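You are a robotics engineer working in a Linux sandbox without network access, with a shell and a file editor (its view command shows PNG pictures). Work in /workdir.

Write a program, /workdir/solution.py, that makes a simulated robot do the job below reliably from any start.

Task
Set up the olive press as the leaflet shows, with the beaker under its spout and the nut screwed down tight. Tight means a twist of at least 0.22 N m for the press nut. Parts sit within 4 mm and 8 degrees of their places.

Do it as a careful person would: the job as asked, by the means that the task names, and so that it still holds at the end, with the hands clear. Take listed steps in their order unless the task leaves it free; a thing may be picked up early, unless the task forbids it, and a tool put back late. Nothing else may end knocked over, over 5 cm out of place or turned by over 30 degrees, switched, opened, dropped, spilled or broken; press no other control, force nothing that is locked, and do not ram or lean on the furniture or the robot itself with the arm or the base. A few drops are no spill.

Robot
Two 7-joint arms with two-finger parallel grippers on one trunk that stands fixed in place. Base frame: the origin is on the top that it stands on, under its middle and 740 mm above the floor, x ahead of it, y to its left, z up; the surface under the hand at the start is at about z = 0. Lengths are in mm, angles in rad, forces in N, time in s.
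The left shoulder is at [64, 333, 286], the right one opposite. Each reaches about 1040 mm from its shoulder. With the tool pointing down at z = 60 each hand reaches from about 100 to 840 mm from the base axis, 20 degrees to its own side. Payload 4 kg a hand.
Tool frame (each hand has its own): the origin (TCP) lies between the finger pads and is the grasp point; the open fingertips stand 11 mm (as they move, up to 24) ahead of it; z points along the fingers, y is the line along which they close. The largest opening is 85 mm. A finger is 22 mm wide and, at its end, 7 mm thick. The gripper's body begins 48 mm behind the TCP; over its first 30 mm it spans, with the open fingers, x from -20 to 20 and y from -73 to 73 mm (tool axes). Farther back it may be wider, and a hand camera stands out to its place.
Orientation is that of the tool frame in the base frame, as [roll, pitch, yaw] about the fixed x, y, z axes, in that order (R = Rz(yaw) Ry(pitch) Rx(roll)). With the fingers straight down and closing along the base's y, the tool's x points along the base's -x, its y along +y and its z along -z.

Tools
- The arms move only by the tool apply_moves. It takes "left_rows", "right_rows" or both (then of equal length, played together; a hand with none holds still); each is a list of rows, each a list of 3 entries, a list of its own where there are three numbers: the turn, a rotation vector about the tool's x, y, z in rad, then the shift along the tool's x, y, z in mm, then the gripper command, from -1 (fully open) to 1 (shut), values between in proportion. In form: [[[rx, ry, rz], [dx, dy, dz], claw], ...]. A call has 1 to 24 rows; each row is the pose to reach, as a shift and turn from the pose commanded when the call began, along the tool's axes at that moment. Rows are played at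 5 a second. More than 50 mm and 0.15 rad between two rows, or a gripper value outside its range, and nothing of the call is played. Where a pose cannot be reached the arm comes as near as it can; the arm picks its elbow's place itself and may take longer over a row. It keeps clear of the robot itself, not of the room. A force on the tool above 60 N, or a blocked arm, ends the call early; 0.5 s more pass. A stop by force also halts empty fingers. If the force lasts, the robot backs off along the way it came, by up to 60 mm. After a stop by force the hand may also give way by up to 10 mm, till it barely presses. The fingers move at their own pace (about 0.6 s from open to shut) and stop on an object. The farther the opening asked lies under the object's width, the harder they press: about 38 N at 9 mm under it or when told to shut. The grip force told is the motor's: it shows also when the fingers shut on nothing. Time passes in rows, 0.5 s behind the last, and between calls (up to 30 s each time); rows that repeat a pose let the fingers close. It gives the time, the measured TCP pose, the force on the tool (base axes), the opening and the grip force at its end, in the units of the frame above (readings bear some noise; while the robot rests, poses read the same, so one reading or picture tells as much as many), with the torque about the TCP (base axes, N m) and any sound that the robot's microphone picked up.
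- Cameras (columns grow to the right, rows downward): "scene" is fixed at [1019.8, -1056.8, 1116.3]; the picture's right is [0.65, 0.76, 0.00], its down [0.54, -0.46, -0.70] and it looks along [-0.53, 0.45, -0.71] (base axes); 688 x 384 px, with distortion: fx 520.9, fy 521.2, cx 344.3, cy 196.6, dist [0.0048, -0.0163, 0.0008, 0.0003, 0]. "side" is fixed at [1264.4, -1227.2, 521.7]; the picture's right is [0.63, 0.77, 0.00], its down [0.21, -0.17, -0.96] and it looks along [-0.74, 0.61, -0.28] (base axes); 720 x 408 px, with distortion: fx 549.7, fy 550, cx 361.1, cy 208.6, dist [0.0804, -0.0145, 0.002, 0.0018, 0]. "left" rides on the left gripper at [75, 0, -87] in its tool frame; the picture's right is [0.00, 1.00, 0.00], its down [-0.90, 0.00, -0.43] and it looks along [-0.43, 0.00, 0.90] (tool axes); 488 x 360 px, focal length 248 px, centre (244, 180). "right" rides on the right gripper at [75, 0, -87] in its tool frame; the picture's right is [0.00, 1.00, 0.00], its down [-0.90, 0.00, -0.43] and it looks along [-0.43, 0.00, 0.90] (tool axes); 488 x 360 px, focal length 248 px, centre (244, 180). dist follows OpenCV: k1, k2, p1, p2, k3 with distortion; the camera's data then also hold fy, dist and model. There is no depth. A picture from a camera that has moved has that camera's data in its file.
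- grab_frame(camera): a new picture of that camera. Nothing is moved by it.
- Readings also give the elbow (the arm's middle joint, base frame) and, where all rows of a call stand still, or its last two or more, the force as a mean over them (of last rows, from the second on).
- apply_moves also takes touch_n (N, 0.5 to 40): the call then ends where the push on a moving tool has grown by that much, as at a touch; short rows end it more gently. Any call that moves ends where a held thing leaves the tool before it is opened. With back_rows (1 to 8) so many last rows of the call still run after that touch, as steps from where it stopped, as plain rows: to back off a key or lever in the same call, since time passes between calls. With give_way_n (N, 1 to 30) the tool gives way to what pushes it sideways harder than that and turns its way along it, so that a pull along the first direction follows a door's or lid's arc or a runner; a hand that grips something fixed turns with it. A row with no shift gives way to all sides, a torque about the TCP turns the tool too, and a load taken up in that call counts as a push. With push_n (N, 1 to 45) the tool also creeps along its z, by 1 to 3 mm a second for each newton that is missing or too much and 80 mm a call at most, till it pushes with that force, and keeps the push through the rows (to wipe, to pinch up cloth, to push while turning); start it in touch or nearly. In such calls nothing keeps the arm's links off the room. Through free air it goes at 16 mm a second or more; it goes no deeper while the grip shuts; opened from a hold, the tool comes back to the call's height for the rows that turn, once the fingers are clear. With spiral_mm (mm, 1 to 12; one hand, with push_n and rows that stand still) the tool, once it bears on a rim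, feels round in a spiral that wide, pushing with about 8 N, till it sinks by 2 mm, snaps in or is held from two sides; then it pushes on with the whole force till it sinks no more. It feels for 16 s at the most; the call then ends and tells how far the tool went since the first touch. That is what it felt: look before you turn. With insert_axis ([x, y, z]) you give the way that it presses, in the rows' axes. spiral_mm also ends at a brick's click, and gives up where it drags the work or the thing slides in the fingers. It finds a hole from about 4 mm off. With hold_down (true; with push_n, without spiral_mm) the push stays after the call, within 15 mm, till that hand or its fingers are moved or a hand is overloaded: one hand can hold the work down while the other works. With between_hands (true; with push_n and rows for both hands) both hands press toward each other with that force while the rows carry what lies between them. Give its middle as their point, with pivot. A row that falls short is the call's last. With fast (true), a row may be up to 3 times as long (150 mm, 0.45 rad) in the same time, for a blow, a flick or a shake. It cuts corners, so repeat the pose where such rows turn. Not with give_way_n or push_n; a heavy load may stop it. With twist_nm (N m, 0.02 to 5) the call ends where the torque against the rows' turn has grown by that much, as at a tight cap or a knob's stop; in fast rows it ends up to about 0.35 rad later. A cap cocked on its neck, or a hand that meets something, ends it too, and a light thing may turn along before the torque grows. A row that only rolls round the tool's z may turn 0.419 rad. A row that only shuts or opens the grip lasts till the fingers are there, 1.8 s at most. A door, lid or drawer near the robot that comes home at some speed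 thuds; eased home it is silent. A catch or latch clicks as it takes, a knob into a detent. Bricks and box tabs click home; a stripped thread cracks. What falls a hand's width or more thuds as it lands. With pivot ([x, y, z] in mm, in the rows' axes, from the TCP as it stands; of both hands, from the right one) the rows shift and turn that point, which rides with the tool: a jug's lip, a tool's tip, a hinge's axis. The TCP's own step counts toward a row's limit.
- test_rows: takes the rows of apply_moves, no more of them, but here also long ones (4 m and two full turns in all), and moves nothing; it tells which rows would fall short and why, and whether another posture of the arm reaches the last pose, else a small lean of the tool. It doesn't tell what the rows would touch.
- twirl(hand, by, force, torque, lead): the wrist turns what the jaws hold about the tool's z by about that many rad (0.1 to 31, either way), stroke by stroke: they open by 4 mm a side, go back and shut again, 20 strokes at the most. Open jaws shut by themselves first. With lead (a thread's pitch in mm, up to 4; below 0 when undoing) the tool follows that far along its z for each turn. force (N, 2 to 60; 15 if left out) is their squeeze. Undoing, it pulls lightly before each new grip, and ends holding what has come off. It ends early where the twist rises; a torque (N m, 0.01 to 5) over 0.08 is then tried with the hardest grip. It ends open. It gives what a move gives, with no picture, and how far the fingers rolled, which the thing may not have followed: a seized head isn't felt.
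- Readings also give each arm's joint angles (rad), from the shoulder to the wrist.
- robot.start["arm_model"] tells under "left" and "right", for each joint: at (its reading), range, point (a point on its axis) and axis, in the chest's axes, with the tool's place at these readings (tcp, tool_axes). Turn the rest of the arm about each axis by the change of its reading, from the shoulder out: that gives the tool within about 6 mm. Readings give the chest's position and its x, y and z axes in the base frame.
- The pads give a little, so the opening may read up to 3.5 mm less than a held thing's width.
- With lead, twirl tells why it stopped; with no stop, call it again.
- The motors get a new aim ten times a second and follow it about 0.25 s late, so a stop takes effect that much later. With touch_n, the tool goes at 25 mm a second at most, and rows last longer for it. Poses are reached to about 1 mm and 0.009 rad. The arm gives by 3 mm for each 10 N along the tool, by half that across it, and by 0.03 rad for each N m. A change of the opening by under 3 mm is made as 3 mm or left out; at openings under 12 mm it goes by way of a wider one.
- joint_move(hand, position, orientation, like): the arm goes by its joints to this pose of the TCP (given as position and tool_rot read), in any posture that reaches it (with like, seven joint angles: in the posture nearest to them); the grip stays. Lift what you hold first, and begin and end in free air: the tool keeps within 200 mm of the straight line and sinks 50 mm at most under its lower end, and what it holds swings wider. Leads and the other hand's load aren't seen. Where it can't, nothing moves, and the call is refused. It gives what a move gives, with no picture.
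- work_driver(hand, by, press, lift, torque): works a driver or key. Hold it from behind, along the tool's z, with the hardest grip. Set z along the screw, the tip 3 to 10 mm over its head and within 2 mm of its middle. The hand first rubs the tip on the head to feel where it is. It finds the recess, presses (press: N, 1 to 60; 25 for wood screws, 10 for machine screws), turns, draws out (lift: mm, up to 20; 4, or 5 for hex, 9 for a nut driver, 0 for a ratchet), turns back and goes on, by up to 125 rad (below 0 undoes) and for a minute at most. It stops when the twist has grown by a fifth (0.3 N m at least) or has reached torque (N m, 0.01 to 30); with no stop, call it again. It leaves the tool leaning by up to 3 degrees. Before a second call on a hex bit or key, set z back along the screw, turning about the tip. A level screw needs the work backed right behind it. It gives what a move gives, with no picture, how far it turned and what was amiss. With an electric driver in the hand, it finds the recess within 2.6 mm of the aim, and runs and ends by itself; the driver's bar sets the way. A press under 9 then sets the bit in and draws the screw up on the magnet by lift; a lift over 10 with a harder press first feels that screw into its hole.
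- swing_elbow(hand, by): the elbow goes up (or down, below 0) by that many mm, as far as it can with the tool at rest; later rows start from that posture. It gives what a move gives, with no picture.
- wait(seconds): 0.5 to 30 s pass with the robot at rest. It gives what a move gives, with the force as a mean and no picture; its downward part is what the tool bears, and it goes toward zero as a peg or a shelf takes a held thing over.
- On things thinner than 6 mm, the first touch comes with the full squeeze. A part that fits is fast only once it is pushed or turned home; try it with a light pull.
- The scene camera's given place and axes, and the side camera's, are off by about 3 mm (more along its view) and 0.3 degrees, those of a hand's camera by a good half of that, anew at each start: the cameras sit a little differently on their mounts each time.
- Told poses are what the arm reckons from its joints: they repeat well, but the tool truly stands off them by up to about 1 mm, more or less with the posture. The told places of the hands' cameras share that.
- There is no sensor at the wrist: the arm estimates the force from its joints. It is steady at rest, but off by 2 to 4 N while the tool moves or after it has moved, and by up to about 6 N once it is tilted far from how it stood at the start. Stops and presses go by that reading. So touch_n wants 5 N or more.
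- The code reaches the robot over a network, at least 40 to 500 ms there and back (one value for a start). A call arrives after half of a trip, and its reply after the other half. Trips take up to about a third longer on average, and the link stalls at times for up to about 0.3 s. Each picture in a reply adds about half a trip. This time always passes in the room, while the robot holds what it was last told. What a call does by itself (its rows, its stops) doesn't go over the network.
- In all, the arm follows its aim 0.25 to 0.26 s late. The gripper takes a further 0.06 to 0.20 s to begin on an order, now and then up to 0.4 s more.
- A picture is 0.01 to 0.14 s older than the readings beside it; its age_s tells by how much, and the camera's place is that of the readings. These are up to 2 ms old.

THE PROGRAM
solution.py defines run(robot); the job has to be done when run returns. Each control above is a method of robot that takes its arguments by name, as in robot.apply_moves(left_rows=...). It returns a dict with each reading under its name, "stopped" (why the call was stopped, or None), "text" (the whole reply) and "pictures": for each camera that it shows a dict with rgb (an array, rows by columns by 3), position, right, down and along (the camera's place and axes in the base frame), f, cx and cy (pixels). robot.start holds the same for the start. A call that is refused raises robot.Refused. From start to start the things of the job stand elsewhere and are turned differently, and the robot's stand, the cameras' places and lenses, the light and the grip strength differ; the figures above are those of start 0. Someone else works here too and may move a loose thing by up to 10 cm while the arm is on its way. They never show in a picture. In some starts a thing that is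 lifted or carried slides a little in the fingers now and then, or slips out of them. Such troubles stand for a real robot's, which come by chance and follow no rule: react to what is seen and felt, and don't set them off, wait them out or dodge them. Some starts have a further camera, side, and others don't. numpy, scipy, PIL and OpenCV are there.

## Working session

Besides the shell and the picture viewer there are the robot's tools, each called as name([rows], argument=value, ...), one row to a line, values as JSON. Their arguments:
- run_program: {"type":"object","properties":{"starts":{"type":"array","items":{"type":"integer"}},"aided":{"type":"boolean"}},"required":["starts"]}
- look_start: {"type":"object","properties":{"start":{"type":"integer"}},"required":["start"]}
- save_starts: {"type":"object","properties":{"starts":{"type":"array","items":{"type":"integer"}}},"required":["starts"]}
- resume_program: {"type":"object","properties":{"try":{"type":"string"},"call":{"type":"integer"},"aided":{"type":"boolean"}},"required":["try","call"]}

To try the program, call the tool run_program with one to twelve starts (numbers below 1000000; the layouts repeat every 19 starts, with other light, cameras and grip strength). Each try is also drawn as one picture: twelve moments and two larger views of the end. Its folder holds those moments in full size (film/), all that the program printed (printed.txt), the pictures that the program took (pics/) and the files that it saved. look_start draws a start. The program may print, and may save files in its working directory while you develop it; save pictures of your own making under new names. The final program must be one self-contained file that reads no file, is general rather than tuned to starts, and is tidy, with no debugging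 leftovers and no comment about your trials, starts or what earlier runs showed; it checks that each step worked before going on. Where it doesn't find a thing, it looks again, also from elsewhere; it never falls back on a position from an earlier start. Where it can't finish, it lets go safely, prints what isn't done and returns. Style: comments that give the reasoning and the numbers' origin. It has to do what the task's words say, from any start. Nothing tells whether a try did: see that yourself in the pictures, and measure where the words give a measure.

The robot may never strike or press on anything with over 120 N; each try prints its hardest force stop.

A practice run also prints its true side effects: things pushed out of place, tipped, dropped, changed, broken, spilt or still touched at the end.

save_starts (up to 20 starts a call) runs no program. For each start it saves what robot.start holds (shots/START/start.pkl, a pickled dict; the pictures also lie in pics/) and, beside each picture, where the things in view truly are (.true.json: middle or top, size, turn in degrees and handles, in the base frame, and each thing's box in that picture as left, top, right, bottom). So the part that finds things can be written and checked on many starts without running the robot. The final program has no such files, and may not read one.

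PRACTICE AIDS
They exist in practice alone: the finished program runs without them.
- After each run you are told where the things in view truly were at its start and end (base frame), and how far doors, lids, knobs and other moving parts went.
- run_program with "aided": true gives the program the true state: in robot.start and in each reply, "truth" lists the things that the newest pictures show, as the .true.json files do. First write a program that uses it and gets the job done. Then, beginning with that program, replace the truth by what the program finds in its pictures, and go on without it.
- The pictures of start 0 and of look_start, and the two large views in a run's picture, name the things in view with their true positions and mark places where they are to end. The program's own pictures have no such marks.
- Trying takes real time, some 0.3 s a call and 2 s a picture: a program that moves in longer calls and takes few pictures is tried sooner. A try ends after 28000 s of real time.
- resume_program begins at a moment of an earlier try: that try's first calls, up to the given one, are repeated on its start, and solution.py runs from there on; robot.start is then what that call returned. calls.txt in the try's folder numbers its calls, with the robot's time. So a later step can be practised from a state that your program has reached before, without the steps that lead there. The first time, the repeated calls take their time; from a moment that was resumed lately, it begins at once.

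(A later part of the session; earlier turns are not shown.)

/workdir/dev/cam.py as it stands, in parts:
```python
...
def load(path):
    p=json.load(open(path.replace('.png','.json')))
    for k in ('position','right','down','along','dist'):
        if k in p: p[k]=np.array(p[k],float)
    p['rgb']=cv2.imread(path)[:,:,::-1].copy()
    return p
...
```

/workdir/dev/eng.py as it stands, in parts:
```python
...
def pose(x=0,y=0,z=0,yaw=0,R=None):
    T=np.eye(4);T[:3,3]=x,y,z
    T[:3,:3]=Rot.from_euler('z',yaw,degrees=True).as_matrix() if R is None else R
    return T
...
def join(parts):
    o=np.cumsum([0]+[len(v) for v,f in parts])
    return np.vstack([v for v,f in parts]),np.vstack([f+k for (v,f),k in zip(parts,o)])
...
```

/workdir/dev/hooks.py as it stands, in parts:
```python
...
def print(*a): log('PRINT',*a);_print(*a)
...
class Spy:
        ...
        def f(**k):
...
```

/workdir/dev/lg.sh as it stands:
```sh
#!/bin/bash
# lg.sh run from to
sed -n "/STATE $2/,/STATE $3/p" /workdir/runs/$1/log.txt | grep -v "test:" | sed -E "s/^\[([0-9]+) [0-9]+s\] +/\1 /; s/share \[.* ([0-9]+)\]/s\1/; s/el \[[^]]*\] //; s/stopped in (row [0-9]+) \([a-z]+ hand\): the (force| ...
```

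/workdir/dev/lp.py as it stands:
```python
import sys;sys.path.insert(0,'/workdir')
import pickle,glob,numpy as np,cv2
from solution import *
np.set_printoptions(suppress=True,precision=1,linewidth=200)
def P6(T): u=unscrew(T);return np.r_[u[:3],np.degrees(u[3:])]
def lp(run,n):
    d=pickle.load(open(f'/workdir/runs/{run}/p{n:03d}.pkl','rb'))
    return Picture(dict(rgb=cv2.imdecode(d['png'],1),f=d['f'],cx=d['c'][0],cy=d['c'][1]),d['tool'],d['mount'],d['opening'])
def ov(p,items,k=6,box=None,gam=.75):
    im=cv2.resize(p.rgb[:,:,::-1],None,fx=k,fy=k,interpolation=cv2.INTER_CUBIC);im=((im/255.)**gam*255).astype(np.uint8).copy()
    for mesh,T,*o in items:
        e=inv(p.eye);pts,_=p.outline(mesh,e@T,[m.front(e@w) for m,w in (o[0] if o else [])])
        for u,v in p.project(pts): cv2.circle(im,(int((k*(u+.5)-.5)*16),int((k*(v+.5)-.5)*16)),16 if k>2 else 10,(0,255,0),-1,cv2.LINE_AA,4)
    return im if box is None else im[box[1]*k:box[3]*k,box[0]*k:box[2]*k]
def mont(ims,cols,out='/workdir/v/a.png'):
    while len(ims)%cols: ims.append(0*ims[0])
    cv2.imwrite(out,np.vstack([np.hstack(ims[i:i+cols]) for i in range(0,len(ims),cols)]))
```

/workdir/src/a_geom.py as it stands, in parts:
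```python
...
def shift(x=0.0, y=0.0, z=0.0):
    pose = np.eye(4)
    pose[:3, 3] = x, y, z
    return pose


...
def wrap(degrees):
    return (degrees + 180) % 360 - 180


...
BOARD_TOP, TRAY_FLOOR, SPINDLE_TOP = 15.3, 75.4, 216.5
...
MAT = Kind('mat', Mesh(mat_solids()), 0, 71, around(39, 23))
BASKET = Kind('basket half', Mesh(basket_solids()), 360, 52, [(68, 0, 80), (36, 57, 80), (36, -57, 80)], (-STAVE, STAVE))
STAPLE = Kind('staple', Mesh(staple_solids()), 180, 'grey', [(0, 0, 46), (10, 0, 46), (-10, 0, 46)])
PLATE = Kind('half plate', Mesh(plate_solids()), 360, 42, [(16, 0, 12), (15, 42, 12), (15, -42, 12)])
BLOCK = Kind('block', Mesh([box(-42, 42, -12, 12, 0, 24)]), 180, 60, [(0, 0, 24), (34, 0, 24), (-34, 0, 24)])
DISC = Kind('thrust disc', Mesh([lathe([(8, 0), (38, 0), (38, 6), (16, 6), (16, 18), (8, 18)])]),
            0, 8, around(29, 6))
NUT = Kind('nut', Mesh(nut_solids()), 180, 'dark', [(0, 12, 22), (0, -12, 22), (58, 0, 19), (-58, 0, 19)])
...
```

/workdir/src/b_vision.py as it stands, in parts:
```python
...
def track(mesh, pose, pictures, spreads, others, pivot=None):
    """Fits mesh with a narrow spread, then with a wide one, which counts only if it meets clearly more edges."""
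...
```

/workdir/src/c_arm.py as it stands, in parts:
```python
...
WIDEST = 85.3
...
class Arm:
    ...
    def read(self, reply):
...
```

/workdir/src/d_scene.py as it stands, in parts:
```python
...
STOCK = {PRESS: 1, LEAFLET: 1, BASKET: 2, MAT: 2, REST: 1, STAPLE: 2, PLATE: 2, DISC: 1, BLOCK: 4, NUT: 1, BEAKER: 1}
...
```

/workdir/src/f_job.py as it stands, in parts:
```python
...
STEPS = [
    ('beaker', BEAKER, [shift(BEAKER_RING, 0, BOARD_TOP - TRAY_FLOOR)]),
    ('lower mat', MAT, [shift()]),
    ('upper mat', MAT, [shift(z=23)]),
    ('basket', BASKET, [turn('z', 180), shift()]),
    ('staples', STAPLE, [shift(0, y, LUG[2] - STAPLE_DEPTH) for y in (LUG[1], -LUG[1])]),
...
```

```bash
cd /workdir && dev/lg.sh 020_start57 "1$" "10$" 170 | head -120; ls runs/020_start57 | head -5
```

```text
141 STATE 1
142 plan mat right at [418.9 -710.4 -0.2] lean -30 room 18.1/2.9 ease 34/39
147 review 1 {'moved': [('staple rest', 2.5)]}
153 held [0.1 0.5 -0. 0.6 -1. 0. ] s94 w 40.7
158 held [0.4 0.5 0. 0.4 -2. -0.1] s89 w 40.7
160 r 18 t9 [253.9 -254.1 112.6] F [0.1 0.2 -1.9] w 40.0 39.1 STOP row 18 force
163 held [1.3 1. 0.3 1.3 -6.9 -0.1] s99 w 40.0
164 r 10 t9 [251.1 -253.8 113.2] F [0.8 2.1 -2.4] w 40.0 38.8 STOP row 10 force
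167 held [1.4 1.1 0.3 1.4 -7.7 -0.1] s97 w 40.0
168 r 6 t9 [255.7 -252.9 112.4] F [0.3 0.7 0.1] w 38.9 42.9 STOP row 6 force
169 PRINT Setback: the mat catches on something.
175 r 11 t9 [422.3 -674.3 37. ] F [-1.7 1.6 -0.3] w 38.9 41.8 STOP row 10 force
194 plan mat right at [416.9 -711.4 0.2] lean -30 room 19.2/2.5 ease 26/35
206 held [0.1 -0.5 -0.1 -0.2 -0.7 0.1] s98 w 41.1
215 held [0.3 -0.5 0.1 -0.2 -1. 0.2] s94 w 40.7
219 held [0.1 -0.6 0.3 -0.2 0.2 0.3] s95 w 40.7
221 r 8 t9 [289.8 -316.1 105.8] F [-0.6 0.7 -0.7] w 40.7 42.3 STOP row 7 force
227 inspect mat fresh [11. -0.2 76.4 -0.1 0.1 -0. ] misfit 11.0 s100 
233 r 7 t9 [332.3 -301.8 107.9] F [-1.4 -0.6 1.3] w 23.7 0.1 STOP row 7 force
233 PRINT Setback: the right arm did not arrive (STOP row 7 force
237 inspect mat fresh [11.1 -0.7 76.5 -0.1 -0.3 -0.1] misfit 11.2 s97 
247 review 2 {'moved': [('mat', 2.6), ('staple rest', 3.6)]}
259 inspect mat fresh [1. -0.1 76.3 -0. 0.1 0.1] misfit 1.1 s100 
259 STATE 2
260 plan mat right at [413.1 -502.3 -0. ] lean -30 room 18.6/3.3 ease 35/40
270 held [0.1 -0.5 0.6 -1.1 -1.3 -0.4] s86 w 39.2
274 held [0.4 -0.4 0.7 -0.9 -2.4 -0.3] s90 w 39.2
278 held [0. -0.4 0.4 -1.2 -1.9 -0.3] s87 w 39.2
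280 r 7 t9 [285.2 -326.5 128.1] F [-0.7 1.4 -2.6] w 39.2 38.9 STOP row 7 force
286 inspect mat fresh [11.1 -2.2 99.4 0.1 0.3 -15. ] misfit 11.5 s92 
298 inspect mat fresh [0.2 -0.5 98.8 -0. -0.3 -0.3] misfit 0.7 s91 
298 STATE 3
303 plan basket half left at [175.2 -90.4 0. ] lean 32 room 20.0/8.8 ease 20/30
315 held [0.1 0.7 -0. 2.4 0. -1. ] s84 w 10.0
319 held [0.2 0.6 -0.1 2.4 -0.3 -1. ] s83 w 10.0
322 held [0.4 0.8 -0.1 2.5 -0.2 -1.1] s81 w 10.0
330 inspect basket half fresh [-0.5 -0.1 75.5 -0.3 0.2 179.4] misfit 1.7 s69 
337 plan basket half right at [210.3 -534.6 0.5] lean 20 room 20.0/9.4 ease 7/24
344 review 1 {'moved': [('staple rest', 3.8)]}
350 held [0.1 -0.2 -0. -0.4 0.7 0.4] s84 w 8.9
357 held [0.4 -0.2 0.1 -1.2 -0.2 0.1] s85 w 8.9
361 held [0.4 -0.2 -0.2 -1.3 -0.1 0.1] s82 w 8.9
363 r 7 t9 [310.2 -318.5 156.2] F [-0.6 1.8 1.6] w 8.9 44.2 STOP row 7 force
369 inspect basket half other [-0.7 0.2 75.7 -0. -0.1 179.7] misfit 1.2 s90 
369 inspect basket half fresh [0.1 -0.2 75.5 -0. -0. 0.2] misfit 0.5 s88 
369 STATE 4
370 plan staple right at [299.3 -529.4 14.4] lean -15 room 9.3/2.9 ease 25/26
380 held [0. 0. -0.3 0.2 0.3 -0.2] s87 w 34.0
388 held [-1.2 0.2 -0.4 0.7 3.2 0.6] s88 w 34.0
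391 held [-1.3 0.1 -0.4 0.8 3.8 0.7] s89 w 34.0
393 r 8 t9 [244.2 -210.8 173.9] F [-0.2 3.2 0.4] w 34.0 43.4 STOP row 8 force
399 inspect staple fresh [-0. 82. 117.6 0.1 0.1 -0.2] misfit 0.3 s95 
400 plan staple right at [300.4 -475. 14.4] lean -15 room 10.1/2.8 ease 20/15
414 held [0.3 0. 0.3 0.3 -0. -0.3] s86 w 34.0
417 held [0.5 -0.1 0.1 -0.3 -0.9 -0.7] s84 w 34.0
420 held [0.5 -0.2 0.1 -0.3 -0.7 -0.6] s75 w 34.0
422 r 8 t9 [244.4 -389. 174.4] F [-2.2 0.7 2.1] w 34.0 44.1 STOP row 8 force
428 inspect staple other [-0. 82. 117.6 0.1 0.1 -0.2] misfit 0.3 s75 
428 inspect staple fresh [-0.7 -82.4 117.5 0. 0.3 178.9] misfit 0.5 s97 
428 STATE 5
432 plan half plate left at [479.6 -97.4 0.5] lean 11 room 20.0/9.3 ease 27/20
444 held [-0.1 0.1 1.2 0.1 -0.2 0.1] s68 w 8.1
448 held [0. 0.5 1.3 0.4 -0. 0. ] s73 w 8.1
452 held [0.2 0.5 0.7 0.3 -0.1 0.1] s88 w 8.1
460 inspect half plate fresh [0.3 -0.1 121.4 0.1 0.4 180. ] misfit 0.4 s91 
465 plan half plate right at [493.1 67.8 0. ] lean -11 room 20.0/12.5 ease 20/29
481 held [0.5 -0.2 -0. -0.1 -0.4 0. ] s93 w 8.1
488 held [-0. -0.1 0. -0.1 0.6 0.2] s86 w 8.1
492 held [0.2 -0.5 0.3 -0.7 0.4 0.3] s92 w 8.1
494 r 9 t9 [283.9 -300.8 162.5] F [-0.3 1.8 1.5] w 8.1 43.7 STOP row 9 force
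500 inspect half plate other [0. 0.2 121.7 -0.3 -0.4 -179.8] misfit 0.5 s92 
500 inspect half plate fresh [-0.9 -0.9 121.6 -0. -0. 0.1] misfit 1.3 s90 
500 STATE 6
501 plan block right at [257.9 -23.6 -0.2] lean -25 room 20.0/2.6 ease 30/43
511 held [-0.6 0. -0.1 0.2 0.2 -0.1] s96 w 24.1
515 held [-0.9 0.1 -0.2 0.3 0.4 -0.1] s96 w 24.1
519 held [-1. 0. -0.2 0.3 0.5 -0. ] s98 w 24.1
521 r 8 t9 [267. -269.9 170.6] F [0.7 0.7 -0.3] w 24.1 43.7 STOP row 8 force
527 inspect block fresh [1.2 30.6 133.6 0. 0.3 0.2] misfit 1.5 s97 
528 plan block right at [293.2 -97.9 0.1] lean -25 room 12.5/2.4 ease 40/41
538 held [-1.2 -0. -0.5 0. 0.4 -0.1] s96 w 24.1
543 held [-1.1 -0.1 -0.3 0.1 0.2 -0.1] s96 w 24.1
547 held [-1.2 -0.1 -0.4 0. 0.3 -0. ] s95 w 24.1
567 inspect block other [2.5 29.3 134.2 0.5 0.3 1.5] misfit 4.3 s95 SECOND LOOK
581 inspect block fresh [2.2 -31.3 133.7 -0. 0.4 0. ] misfit 2.4 s95 SECOND LOOK
582 plan block right at [247. -271.4 134.2] lean -25 room 1.2/2.6 ease 44/43
592 held [-0.8 -0.2 -0.2 -0.2 0.9 0.2] s91 w 24.1
595 held [-0.9 -0.2 0.1 -0.4 0.9 0. ] s98 w 24.1
599 held [-1. -0.2 0.1 -0.3 0.9 0.1] s97 w 24.1
601 r 8 t9 [266.7 -270.4 171.3] F [-1.2 1.7 0.8] w 24.1 43.6 STOP row 8 force
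607 inspect block fresh [1.3 30.2 133.6 0.1 0.2 0.1] misfit 1.7 s97 
607 inspect block other [2.7 -31.7 133.5 0. 0.4 0.1] misfit 2.9 s100 
608 plan block right at [247.4 -332.4 133.5] lean -25 room 0.8/2.4 ease 43/41
617 held [-1.1 -0.1 -0.1 -0.1 1. 0.1] s99 w 24.1
620 held [-1.3 0. 0.2 0.1 1. -0. ] s97 w 24.1
624 held [-1.4 -0. 0.2 0.1 1. 0.1] s97 w 24.1
644 inspect block other [3.1 27.1 133.9 0.5 0.2 4.7] misfit 8.7 s88 SECOND LOOK
644 inspect block fresh [0.9 -30.9 133.6 -0. 0.3 0.1] misfit 1.1 s98 SECOND LOOK
645 plan block right at [247.6 -273.6 133.9] lean -25 room 1.1/2.6 ease 44/43
656 held [0. -0.2 -0. -0.4 -0.3 0.1] s98 w 24.1
659 held [-1.3 -0.1 -0. -0.3 0.4 -0.1] s98 w 24.1
663 held [-1.4 -0.2 -0. -0.3 0.6 -0.1] s98 w 24.1
665 r 8 t9 [266.7 -270.1 170.8] F [-1. 0.7 -0.1] w 24.1 44.3 STOP row 8 force
671 inspect block fresh [0.9 30.7 133.6 0.1 0.2 -0.2] misfit 1.1 s99 
671 inspect block other [1.1 -31.1 133.4 0.1 0.3 0.2] misfit 1.3 s94 
671 STATE 7
672 plan block right at [319.3 36.3 -0.6] lean -25 room 20.0/3.9 ease 48/18
677 review 1 {'moved': [('block', 2.7)]}
683 held [-2.1 0.1 -0.5 0.4 0.6 -0.4] s93 w 24.1
688 held [-1.9 0.1 -0.4 0.2 0.1 -0.2] s92 w 24.1
691 held [-1.8 -0. -0.3 0.2 0.3 -0.2] s95 w 24.1
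699 inspect block fresh [-31.2 1.2 157.5 0.1 -0.1 90.1] misfit 1.3 s93 
700 plan block right at [260. -151.5 -0.5] lean -25 room 5.2/3.4 ease 30/30
712 held [-1.7 -0.5 -0.1 -1.1 -0.1 -0.2] s99 w 24.1
717 held [-1.5 -0.4 0.1 -1. -0.7 -0.2] s94 w 24.1
720 held [-1.8 -0.4 -0.1 -1.4 -0. 0.1] s90 w 24.1
722 r 8 t9 [276.4 -278. 194.2] F [-0.2 2.4 0.4] w 24.1 43.7 STOP row 8 force
728 inspect block other [-31.5 0.7 157.4 0.2 -0. 89.8] misfit 1.0 s96 
728 inspect block fresh [30.6 -0. 157.3 0. 0. 89.8] misfit 0.6 s93 
728 STATE 8
calls.txt
film
film.png
joints.txt
log.txt
```

```bash
cd /workdir && dev/lg.sh 020_start57 "8$" "11$" 170 | head -70; ls runs/020_start57/ | tr '\n' ' ' | cut -c1-3000; ls runs/020_start57/film
```

```text
728 STATE 8
729 plan thrust disc right at [281.9 -732.2 0.2] lean 0 room 20.0/11.3 ease 18/17
734 review 1 {'moved': [('thrust disc', 3.2)]}
740 held [0.4 -0.1 -0.2 0.1 -0.3 -0. ] s91 w 31.8
746 held [0.5 0. -0.5 0.2 -0.1 0. ] s93 w 31.8
749 held [0.5 -0. -0.6 0. -0. 0. ] s92 w 31.8
751 r 8 t9 [244.1 -300.4 211.9] F [-1.3 0.7 -0.7] w 31.8 43.7 STOP row 8 force
757 inspect thrust disc fresh [0. 0.1 181.4 -0.1 -0. 0. ] misfit 0.2 s87 
757 STATE 9
758 plan nut right at [289.7 110.8 -0.3] lean 0 room 16.6/13.0 ease 22/23
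770 held [-0.2 -0.2 -0.3 -0.4 -0.2 -0.2] s91 w 34.0
775 held [-0.3 -0.3 -0. -0.6 -0.3 -0.2] s93 w 34.0
778 held [-0.4 -0.2 0.1 -0.5 -0.3 -0.3] s90 w 34.0
787 inspect nut fresh [0.5 0.5 210. 0.2 0. -134.6] misfit 0.7 s91 
787 STATE 10
789 r 5 [250.8 -306.1 262.1] F [0.5 1.4 0.1] w 85.1 0.1 
790 r 6 [257.6 -312.6 261.8] F [-2.4 1.9 0.4] w 85.1 0.2 
791 r 5 [265.4 -320.4 262.6] F [-0.1 2.6 0.4] w 85.1 0.1 
792 r 5 [270.2 -325.3 261.6] F [-1.8 2.6 -0.3] w 85.1 0.0 
793 r 1 [270. -325.3 261.5] F [-1.6 2.4 -0.3] w 0.0 34.6 
794 r 9 t9 [270.3 -326.4 226.9] F [-0.3 2.1 -0.2] w 0.0 35.1 
795 r 24 {'touch_n': 12} [218.6 -275.1 225.9] F [-1.2 0.8 1.3] w 0.0 35.2 
796 r 24 {'touch_n': 12} [270.5 -325.8 227. ] F [0.9 2.5 2. ] w 0.0 34.6 
797 r 24 {'touch_n': 12} [218. -275.7 226.5] F [-1.3 -0.6 1.1] w 0.0 34.9 
798 r 24 {'touch_n': 12} [270.7 -325.8 227. ] F [-1. 0.5 0.7] w 0.0 35.3 
799 r 24 {'touch_n': 12} [218.9 -276. 226. ] F [-0.7 -0.8 0.9] w 0.0 34.7 
800 r 24 {'touch_n': 12} [270.8 -325.9 226.7] F [0.9 1.8 1.7] w 0.0 34.8 
801 r 24 {'touch_n': 12} [218.1 -275.3 226.6] F [-2. 0.4 0.7] w 0.0 35.5 
802 r 24 {'touch_n': 12} [270.5 -325.9 226.9] F [-0.3 2.5 1.1] w 0.0 35.2 
803 r 24 {'touch_n': 12} [218.1 -275.9 226.5] F [-1.7 2.1 0.2] w 0.0 34.9 
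804 r 24 {'touch_n': 12} [270.4 -325.8 226.8] F [1. 2.3 0.3] w 0.0 34.8 
805 r 24 {'touch_n': 12} [218.7 -275.6 226.2] F [-1.7 1.7 1.6] w 0.0 34.6 
806 r 24 {'touch_n': 12} [277.8 -285.4 227.7] F [0. 0.8 1.3] w 0.0 35.4 STOP row 17 force
807 r 8 [279.4 -291. 227.1] F [-6.8 29.2 5.2] w 0.0 34.5 
808 r 0 {'seconds': 1} [279.4 -291.6 227. ] F [-6.6 27.5 5.4] w 0.0 34.9 
809 r 6 [267. -279.8 225.3] F [-0.7 1.8 0.8] w 0.0 34.9 
810 r 3 [267.2 -279.5 261.1] F [-1.5 0.6 0.1] w 0.0 34.8 
811 r 1 [267.2 -279.4 260.7] F [-1.5 0.7 0.1] w 84.7 0.0 
813 r 5 [205.5 -307. 319.5] F [-0.5 1.7 1.9] w 84.7 0.1 
814 r 0 {'seconds': 0.5} [205.6 -307. 319.4] F [-0.4 1.7 2. ] w 84.7 0.1 
815 nut [0.4 0.6 199.7 -0. 0.2 -17.7] [94 96 95 95 95]
815 PRINT The press is set up and its nut is tight.
calls.txt film film.png joints.txt log.txt o117_rev.jpg o123_held.jpg o129_held.jpg o133_held.jpg o141_insp.jpg o147_rev.jpg o153_held.jpg o158_held.jpg o163_held.jpg o167_held.jpg o200_rev.jpg o206_held.jpg o215_held.jpg o219_held.jpg o227_insp.jpg o237_insp.jpg o259_insp.jpg o264_rev.jpg o270_held.jpg o274_held.jpg o278_held.jpg o286_insp.jpg o298_insp.jpg o309_rev.jpg o315_held.jpg o319_held.jpg o322_held.jpg o330_insp.jpg o344_rev.jpg o350_held.jpg o357_held.jpg o361_held.jpg o369_insp.jpg o374_rev.jpg o380_held.jpg o388_held.jpg o391_held.jpg o399_insp.jpg o408_rev.jpg o414_held.jpg o417_held.jpg o420_held.jpg o428_insp.jpg o438_rev.jpg o444_held.jpg o448_held.jpg o452_held.jpg o460_insp.jpg o475_rev.jpg o481_held.jpg o488_held.jpg o492_held.jpg o500_insp.jpg o505_rev.jpg o511_held.jpg o515_held.jpg o519_held.jpg o527_insp.jpg o532_rev.jpg o538_held.jpg o543_held.jpg o547_held.jpg o567_insp.jpg o581_insp.jpg o586_rev.jpg o592_held.jpg o595_held.jpg o599_held.jpg o607_insp.jpg o611_rev.jpg o617_held.jpg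 o620_held.jpg o624_held.jpg o644_insp.jpg o650_rev.jpg o656_held.jpg o659_held.jpg o663_held.jpg o671_insp.jpg o677_rev.jpg o683_held.jpg o688_held.jpg o691_held.jpg o699_insp.jpg o705_rev.jpg o712_held.jpg o717_held.jpg o720_held.jpg o728_insp.jpg o734_rev.jpg o740_held.jpg o746_held.jpg o749_held.jpg o757_insp.jpg o764_rev.jpg o770_held.jpg o775_held.jpg o778_held.jpg o787_insp.jpg o815_nut.jpg p003.pkl p006.pkl p020.pkl p026.pkl p033.pkl p040.pkl p053.pkl p060.pkl p067.pkl p075.pkl p080.pkl p085.pkl p094.pkl p099.pkl p105.pkl p110.pkl p117.pkl p123.pkl p129.pkl p133.pkl p141.pkl p147.pkl p153.pkl p158.pkl p163.pkl p167.pkl p183.pkl p188.pkl p193.pkl p200.pkl p206.pkl p215.pkl p219.pkl p227.pkl p237.pkl p242.pkl p247.pkl p259.pkl p264.pkl p270.pkl p274.pkl p278.pkl p286.pkl p298.pkl p309.pkl p315.pkl p319.pkl p322.pkl p330.pkl p344.pkl p350.pkl p357.pkl p361.pkl p369.pkl p374.pkl p380.pkl p388.pkl p391.pkl p399.pkl p408.pkl p414.pkl p417.pkl p420.pkl p428.pkl p438.pkl p444.pkl p448.pkl p452.pkl p460.pkl p475.pkl p481.pkl p488.pkl p492.pkl p500.pkl p505.pkl p511.pkl p515.pkl p519.pkl p527.pkl p532.pkl p538.pkl p543.pkl p547.pkl p555.pkl p560.pkl p567.pkl p574.pkl p581.pkl p586.pkl p592.pkl p595.pkl p599.pkl p607.pkl p611.pkl p617.pkl p620.pkl p624.pkl p632.pkl p637.pkl p644.pkl p650.pkl p656.pkl p659.pkl p663.pkl p671.pkl p677.pkl p683.pkl p688.pkl p691.pkl p699.pkl p705.pkl p712.pkl p717.pkl p720.pkl p728.pkl p734.pkl p740.pkl p746.pkl p749.pkl p757.pkl p764.pkl p770.pkl p775.pkl p778.pkl p787.pkl p815.pkl pics printed.txt solution.py state00.pkl state01.pkl state02.pkl state03.pkl state04.pkl state05.pkl state06.pkl state07.pkl state08.pkl state09.pkl state10.pkl 
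00_0s.png
01_50s.png
02_85s.png
03_138s.png
04_247s.png
05_388s.png
06_540s.png
07_749s.png
08_928s.png
09_1144s.png
10_1336s.png
11_1641s.png
```

```bash
cd /workdir && export OMP_NUM_THREADS=1; export PYTHONPATH=$PYTHONPATH:dev; cat > dev/t_m57.py <<'E'
from lp import *
r='020_start57'
st=pickle.load(open(f'runs/{r}/state03.pkl','rb'))
press=[np.array(T) for n,T,l in st['things'] if n=='press'][0]
ims=[]
for n in (298,330,369,399,428,448):
    p=lp(r,n)
    ims.append(ov(p,[(MAT.mesh,press@shift(z=TRAY_FLOOR+23))],k=2)[:640,130:830])
mont(ims,3)
E
python3 dev/t_m57.py
```

```text
(no output)
```

View /workdir/v/a.png

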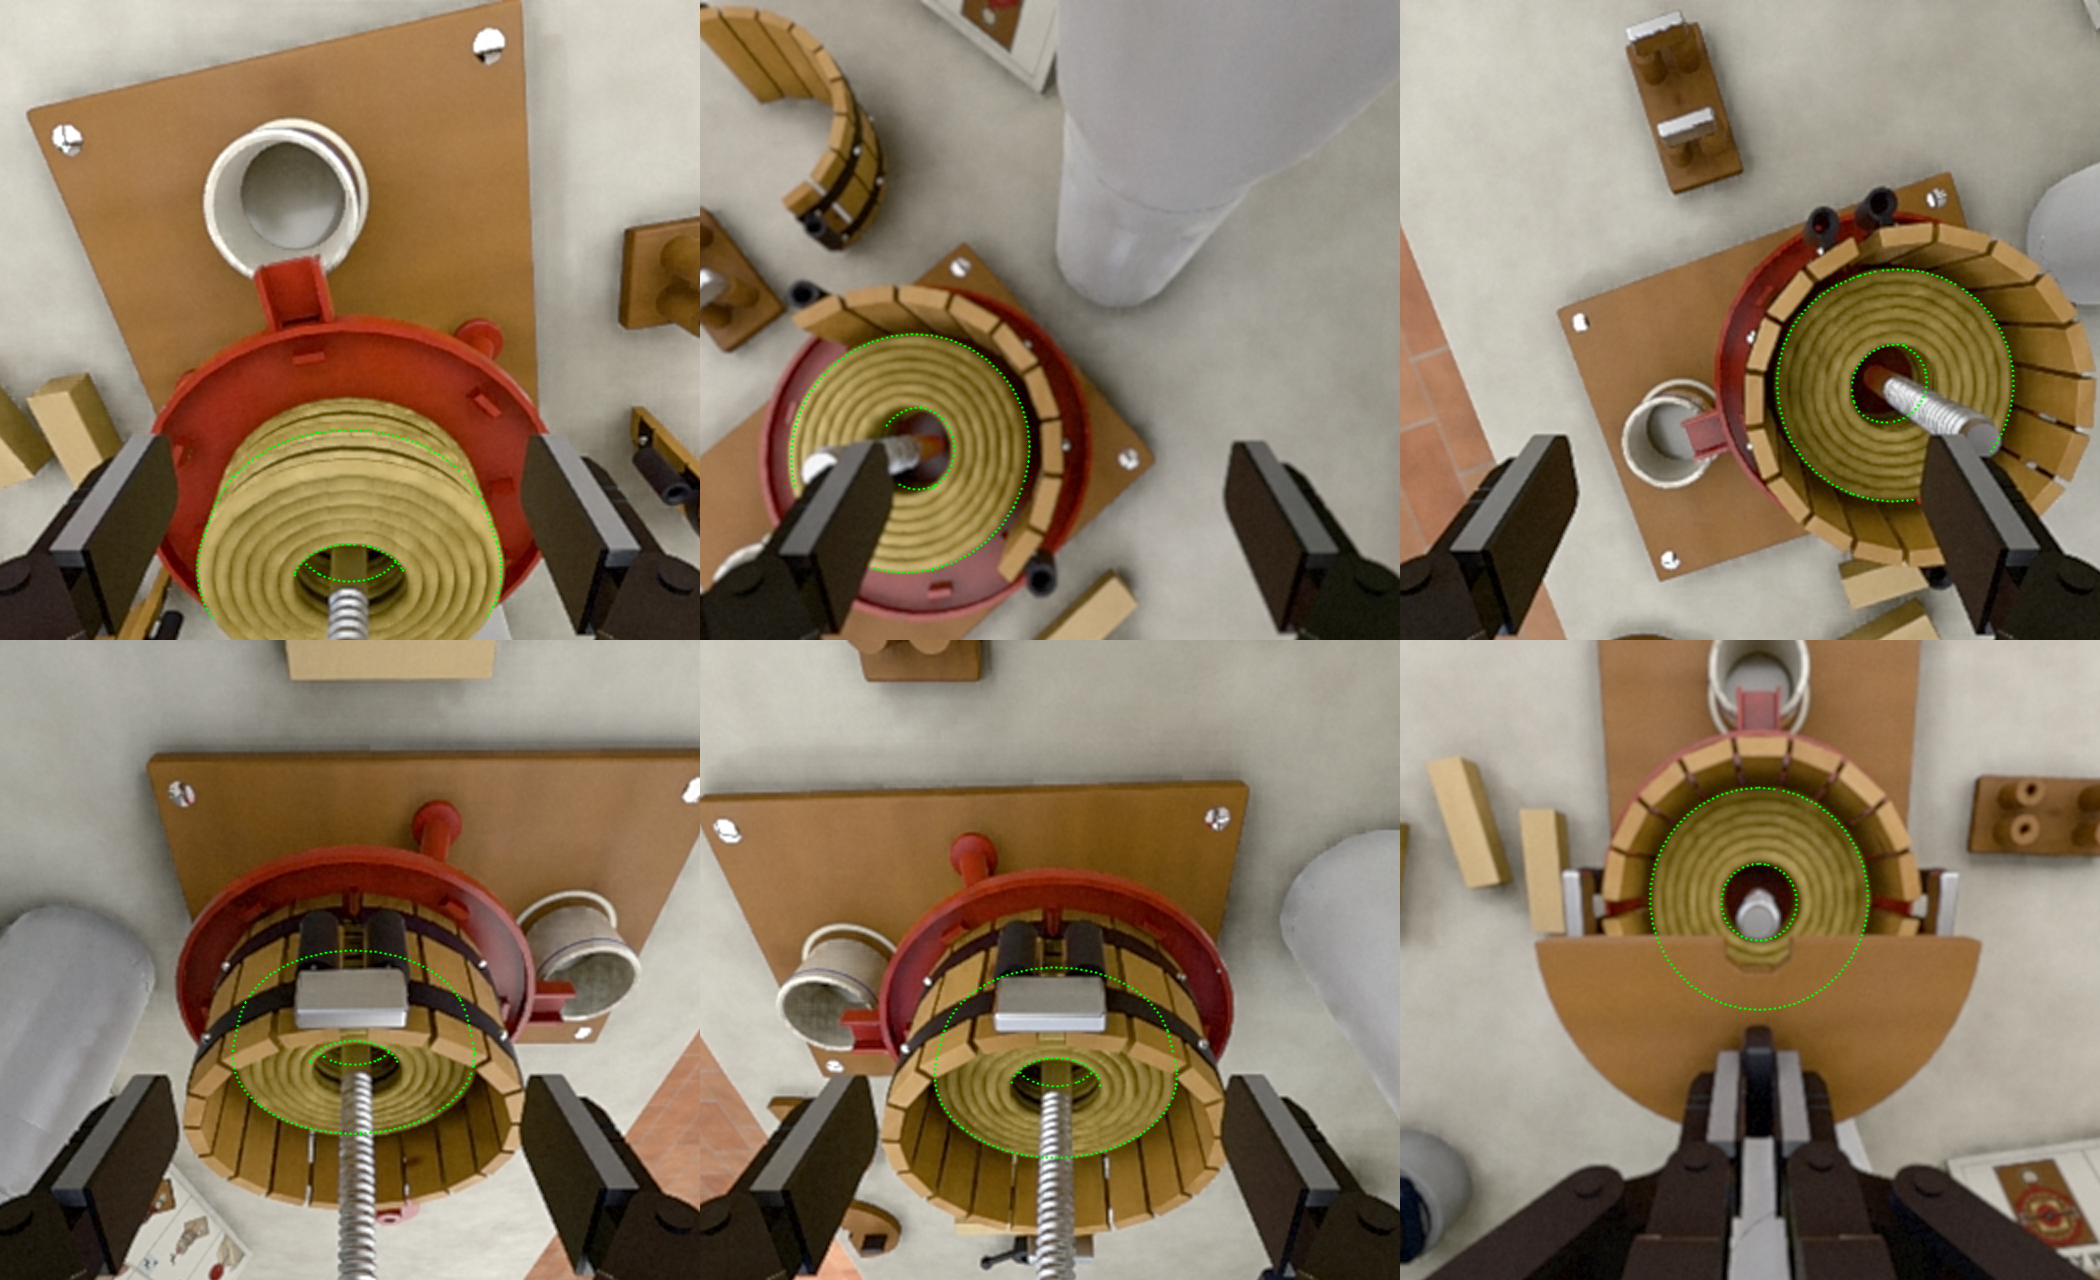

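```bash
cd /workdir && export OMP_NUM_THREADS=1; export PYTHONPATH=$PYTHONPATH:dev; cat > dev/t_m57.py <<'E'
from lp import *
r='020_start57'
st=pickle.load(open(f'runs/{r}/state03.pkl','rb'))
press=[np.array(T) for n,T,l in st['things'] if n=='press'][0]
ims=[]
base=press@shift(z=TRAY_FLOOR)
items=[(k.mesh,base@T) for n,k,Ts in STEPS[5:7] for T in Ts]
for n in (671,699,728,757,787,815):
    p=lp(r,n)
    ims.append(ov(p,items,k=2)[80:720,130:830])
mont(ims,3)
E
python3 dev/t_m57.py
```

```text
(no output)
```

View /workdir/v/a.png

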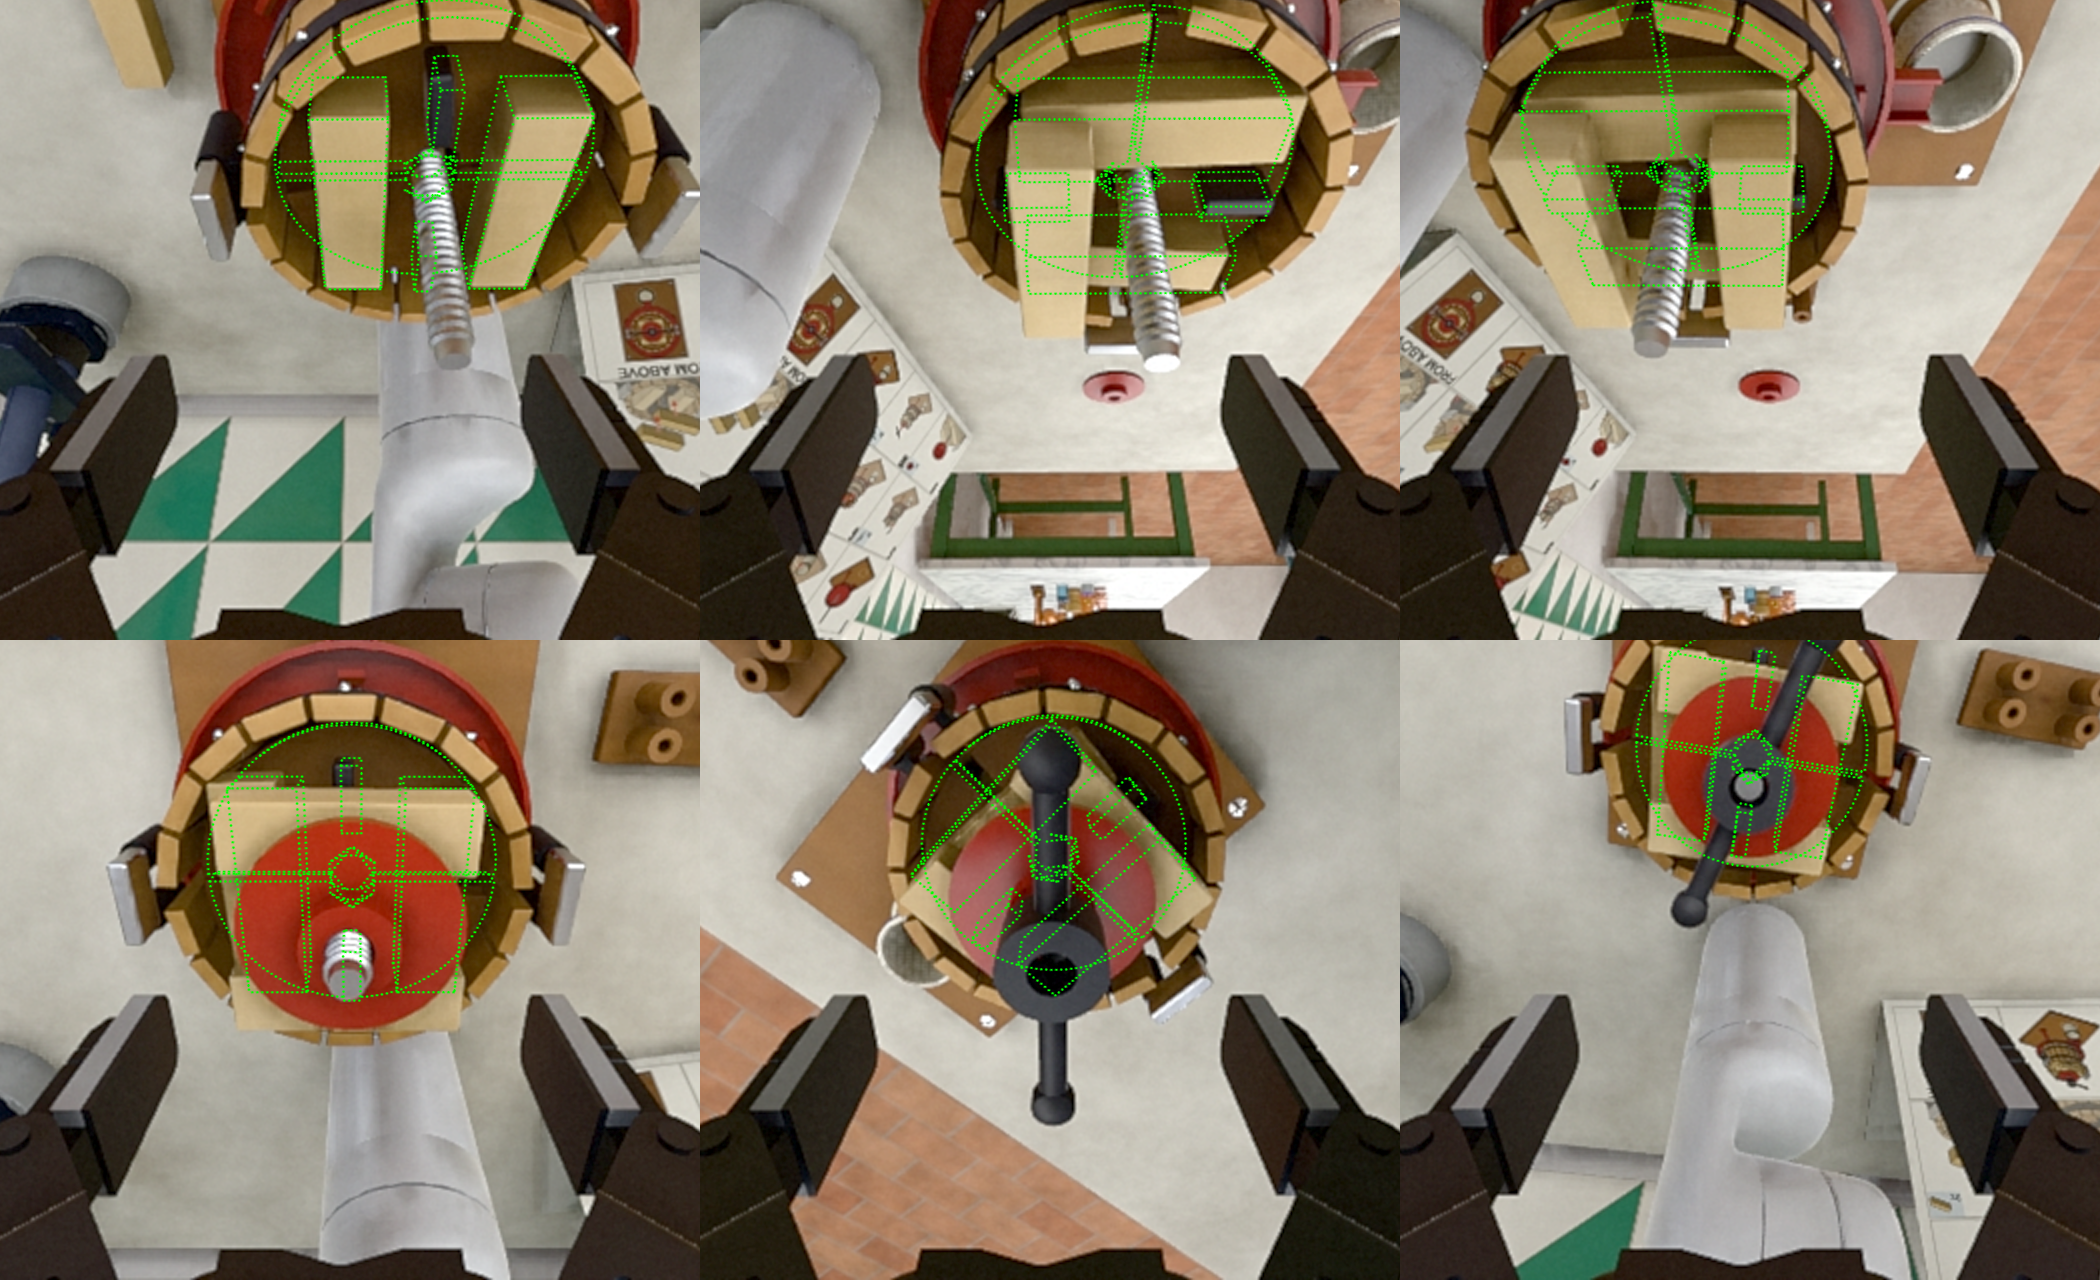

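```bash
cd /workdir && export OMP_NUM_THREADS=1; export PYTHONPATH=$PYTHONPATH:dev; cat > dev/t_m57.py <<'E'
from lp import *
r=sys.argv[1]
KINDS={k.name:k for k in STOCK}
def st(i): return pickle.load(open(f'runs/{r}/state{i:02d}.pkl','rb'))
S=[st(i) for i in range(11)]
press=[np.array(T) for n,T,l in S[3]['things'] if n=='press'][0]
fin=[(KINDS[n],np.array(T)) for n,T,l in S[10]['things'] if n in KINDS and not l]
def stage(k,T):
    z=T[2,3]
    return {MAT:2 if z<90 else 3,BASKET:4,STAPLE:5,PLATE:6,BLOCK:7 if z<145 else 8,DISC:9,NUT:10}.get(k,0)
ns=sorted(int(f[-7:-4]) for f in glob.glob(f'runs/{r}/p[0-9][0-9][0-9].pkl'))
for n in ns:
    if n<S[6]['calls']: continue
    p=lp(r,n)
    if norm((p.tool-press)[:2,3])>120: continue
    done=sum(s['calls']<=n for s in S)-1
    have=[(k,T) for k,T in fin if stage(k,T)<=done+1]
    out=[]
    for k,T in have:
        if k in(PLATE,BLOCK) and stage(k,T)<=done:
            o=[(kk.mesh,TT) for kk,TT in have if TT is not T]
            P,sh=track(k.mesh,T,[p],[(1,1,.2,.1,.1,1),(4,4,.2,.1,.1,4)],o)
            u=P6(inv(press)@P);out.append('%s %5.1f %5.1f %4.0f s%2d'%(k.name[-5],u[0],u[1],wrap(2*u[5])/2,100*sh))
    print(n,' | '.join(out))
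E
python3 dev/t_m57.py 020_start57
```

```text
500 p   0.2   0.2    0 s93 | p  -0.9  -0.9    0 s85
515 p   0.6   0.3    0 s87 | p  -0.4  -0.8    0 s91
519 p   0.0   0.2    0 s 0 | p   1.1  -0.8    1 s84
527 p   0.0   0.0    0 s85 | p  -0.8  -1.0    0 s86
543 p   0.2   0.4    0 s85 | p  -1.1  -0.5    0 s90
547 p   0.2   0.7    0 s100 | p  -0.7  -0.0   -0 s78
555 p   0.0   0.2    1 s87 | p  -1.3  -0.6    1 s87
560 p  -0.1  -0.0    1 s86 | p  -1.1  -0.7    1 s79
567 p   0.4  -0.2    1 s85 | p  -0.2  -0.9    0 s83
574 p  -0.5  -0.0    1 s88 | p  -1.2  -0.9    1 s83
581 p  -0.3   0.1    1 s89 | p  -1.1  -0.8    1 s88
586 p   0.3   0.2    1 s85 | p  -0.8  -1.0    1 s75
592 p   0.3   0.4    1 s74 | p  -0.7  -0.8    1 s80
595 p   0.4   0.0    1 s84 | p  -0.7  -0.8    1 s78
599 p   0.4   0.7    1 s 0 | p  -0.9  -0.9    1 s77
607 p   0.5  -0.1    1 s86 | p  -0.6  -1.2    0 s81
611 p   0.1   0.1    1 s86 | p  -1.0  -0.7    1 s82
617 p   0.5   0.2    1 s79 | p  -0.8  -0.5    1 s88
620 p  -0.1  -0.0    1 s82 | p  -1.4  -0.7    1 s84
624 p   0.7   0.1    2 s100 | p  -1.0  -0.1    0 s86
632 p   3.1  -1.5   -8 s81 | p   2.8  -2.1    8 s87
637 p   3.4  -1.4    9 s91 | p   3.7  -2.1    8 s79
644 p   3.4  -1.4   10 s88 | p   4.4  -1.6    6 s80
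650 p   3.8   3.9   12 s79 | p   3.1  -2.6    7 s83
656 p  -0.1  -2.0    1 s79 | p   3.3  -2.4    8 s75
659 p   3.3  -1.4   10 s83 | p   3.3  -2.2    7 s84
663 p  -0.7   0.5    0 s76 | p   3.4  -2.0    7 s77
671 p   2.1  -2.0    2 s95 | p   3.3  -2.1    7 s89 | b   1.1 -30.9    1 s92 | b   0.9  30.8   -0 s97
688 p   2.6  -0.7    3 s88 | p   0.1  -1.9    1 s72 | b   1.1 -30.8   -1 s81 | b   0.4  31.0   -0 s89
691 p   2.4  -1.1    1 s85 | p  -0.5  -0.5   -1 s84 | b   1.1 -31.1    0 s 0 | b   0.4  31.1   -1 s82
699 p   2.4  11.5   -1 s74 | p  -0.6   0.4   -0 s68 | b   1.4 -26.3   -3 s100 | b   2.3  37.0    2 s89
717 p  -2.5   1.7   -3 s84 | p   0.2   1.3    1 s81 | b   1.2 -26.6   -4 s73 | b   2.4  36.4    2 s94
720 p  -2.7  -0.6   -2 s77 | p   0.6   2.7   -0 s88 | b   1.1 -31.1    0 s 0 | b   2.3  37.0    2 s84
728 p   0.1   1.7   -1 s80 | p   0.4   0.9    1 s93 | b  30.7   0.4   90 s87 | b   1.1 -31.1    0 s 0 | b   2.5  36.6    2 s86 | b -31.4   0.7   90 s98
746 p  -1.8   1.9   -4 s70 | p   0.2   2.3   -0 s83 | b  30.3   0.8   90 s96 | b  -0.0 -29.5    1 s 0 | b   2.2  36.9    2 s87 | b -31.1  15.1   88 s62
749 p  -1.9   2.2   -4 s92 | p   1.1   0.7    2 s74 | b  30.3   1.1   90 s96 | b   0.1 -32.7   -0 s75 | b   2.1  37.0    2 s75 | b -35.7   0.7   90 s53
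757 p   3.9   0.5   -2 s95 | p   1.0  -0.1    3 s88 | b  30.2   0.9   90 s96 | b  -0.0 -30.0    1 s 0 | b   2.0  36.9    2 s93 | b -31.4   1.4   90 s94
775 p  -0.3   1.7   -1 s76 | p   1.2   4.8   -3 s80 | b  30.3   0.7   90 s83 | b  -0.1 -28.7    1 s 0 | b  -3.0  36.6    2 s94 | b -31.5   1.4   90 s77
778 p  -0.1   1.9    1 s64 | p   1.5   4.5   -2 s81 | b  30.5   0.6   90 s85 | b  -0.0 -29.6    0 s 0 | b   2.3  37.2    4 s92 | b -31.5   1.2   90 s86
787 p  -3.4   1.8   -3 s83 | p  -0.6   1.8    1 s96 | b  30.5   0.5   90 s82 | b   1.2 -28.8   -4 s85 | b   0.9  30.7   -0 s 0 | b -31.8   1.1  -90 s82
815 p   0.0   1.5    1 s78 | p  -0.5   1.9    0 s86 | b  30.6   0.8   90 s87 | b   1.0 -30.4   -0 s 0 | b   1.2  30.1    0 s 0 | b -31.7   1.4   90 s95
```

```bash
cd /workdir && sed -n 688,700p runs/020_start57/calls.txt; grep -E "^(69[0-9]|62[4-9]|54[7-9]|55[0-2]) " runs/020_start57/joints.txt; python3 -c "
import json,glob
f=sorted(glob.glob('shots/0/pics/*.true.json'))[0];print(f);print(open(f).read()[:900])"; ls dev
```

```text
688 1335.6 s grab_frame
689 1341.2 s apply_moves
690 1342.6 s wait
691 1343.1 s grab_frame
692 1344.6 s apply_moves
693 1347.4 s apply_moves
694 1349.8 s apply_moves
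695 1352.1 s apply_moves
696 1353.5 s apply_moves
697 1355.3 s apply_moves
698 1356.7 s wait
699 1357.2 s grab_frame
700 1358.8 s test_rows
548 apply r 1090.3 [ 267 -332  172] [  0  18   0 120   1  67   0] [ 189 -336  686]
549 apply r 1092.7 [ 268 -332  168] [ -1  19   0 120   0  67   1] [ 195 -337  684]
550 apply r 1094.3 [ 267 -332  167] [ -1  18   0 121   0  66   1] [ 193 -337  685]
551 apply r 1096.6 [ 266 -332  199] [ -1  15   0 118   0  72   1] [ 167 -337  693]
552 apply r 1098.4 [ 266 -332  248] [ -1  10   0 113   0  82   1] [ 135 -336  700]
625 apply r 1222.5 [ 267 -332  173] [ 11  18  14 120  -3  68   5] [ 191 -311  685]
626 apply r 1225.1 [ 267 -331  169] [ 10  19  14 120  -3  68   6] [ 199 -310  682]
627 apply r 1226.9 [ 267 -331  169] [ 10  19  14 120  -3  68   6] [ 199 -310  683]
628 apply r 1229.3 [ 267 -331  200] [ 11  16  14 118  -2  73   4] [ 173 -314  691]
629 apply r 1231.2 [ 266 -332  247] [ 12  11  14 113  -1  83   3] [ 140 -319  699]
690 wait r 1342.6 [ 213 -278  198] [ 51   3   1 133  18  64  30] [  78 -316  706]
692 apply r 1344.6 [ 214 -278  197] [ 51   3   1 133  18  64  29] [  79 -315  706]
693 apply r 1347.4 [ 214 -278  192] [ 51   4   1 134  18  63  28] [  84 -309  705]
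694 apply r 1349.8 [ 213 -278  192] [ 51   4   1 134  18  63  28] [  84 -308  705]
695 apply r 1352.1 [ 213 -278  223] [ 51   0   1 131  17  70  31] [  64 -334  707]
696 apply r 1353.5 [ 213 -278  241] [ 51  -2   1 128  17  74  32] [  55 -345  706]
697 apply r 1355.3 [ 213 -278  241] [ 51  -2   1 128  17  74  32] [  54 -345  706]
698 wait r 1356.7 [ 213 -278  241] [ 51  -2   1 128  17  74  32] [  54 -345  706]
shots/0/pics/000_left.true.json
{"time_s": 0.0, "things": [{"name": "oil beaker", "centre": [157.0, -734.0, 23.0], "size": [56.0, 56.0, 46.0], "yaw": 96.0, "tilt": 0, "foot_top_z": [0.0, 46.0]}, {"name": "filled press mat", "centre": [412.0, -502.0, 12.0], "size": [114.0, 114.0, 23.0], "yaw": 94.0, "tilt": 0, "foot_top_z": [0.0, 23.0], "box": [0, 90, 47, 147]}, {"name": "filled press mat", "centre": [419.0, -711.0, 12.0], "size": [114.0, 114.0, 23.0], "yaw": 91.0, "tilt": 0, "foot_top_z": [0.0, 23.0]}, {"name": "basket half", "centre": [174.0, -526.0, 40.0], "size": [179.0, 69.0, 80.0], "yaw": 78.0, "tilt": 0, "foot_top_z": [0.0, 80.0]}, {"name": "basket staple", "centre": [299.0, -530.0, 37.0], "size": [8.0, 34.0, 46.0], "yaw": 88.0, "tilt": 0, "foot_top_z": [14.0, 60.0]}, {"name": "half plate", "centre": [450.0, -103.0, 16.0], "size": [122.0, 59.0, 32.0], "yaw": 102.0, "tilt": 0, "foot_top_z": [0.0, 32.0], "box": [18
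base0.py
bundle.pkl
bundle.py
cam.py
colst.py
colv.py
crop.py
det0.pkl
det8.pkl
det9.pkl
ed.py
embed.py
eng.py
fing.pkl
fing.py
fing2.py
hooks.py
leafm.py
lg.sh
log.txt
lp.py
meas.pkl
meas.py
mont.py
p7.png
p8.png
pressd.pkl
pressd.py
rect.py
showm.py
stats.py
t_cal.py
t_det.py
t_det2.py
t_e.py
t_fs.py
t_m57.py
t_nut.py
t_plan.py
t_scene.py
t_st.py
t_un.py
t_wall.py
truth.py
x_collect.py
x_crank.py
x_mat.py
x_nut.py
x_run.py
x_state.py
x_t.py
zoom.py
```

```bash
cd /workdir && cat > dev/x_t.py <<'E'
np.set_printoptions(suppress=True,precision=1,linewidth=200)
def run(robot):
    arm=Arm(robot,'right');arm.claw=1.0
    def show(tag,r):
        arm.read(r)
        print(tag,arm.pose[:3,3],arm.force,r.get('stopped') and 'STOP',list(r.get('pictures',{})))
        print('    ',[(t['name'].split()[-1],t['centre'],t['yaw'],t['tilt']) for t in r.get('truth',[]) if any(w in t['name'] for w in('mat','plate','block')) and abs(t['centre'][1]+300)<60])
    show('start',robot.start)
    p=arm.pose
    for i,rows,k in (('a',[shift(z=-1)@p],dict(touch_n=9)),('b',[shift(z=-1-.75*j)@p for j in range(1,9)],dict(touch_n=9))):
        show(i,robot.apply_moves(**arm.rows(rows),**k))
    show('w',robot.wait(seconds=1))
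    arm.claw=1-2*28/WIDEST
    show('open',robot.apply_moves(**arm.rows([arm.pose])))
    show('up',robot.apply_moves(**arm.rows([shift(z=4.6*j)@arm.pose for j in range(1,8)])))
E
cat src/a_geom.py src/b_vision.py src/c_arm.py dev/x_t.py > solution.py
```

```text
(no output)
```

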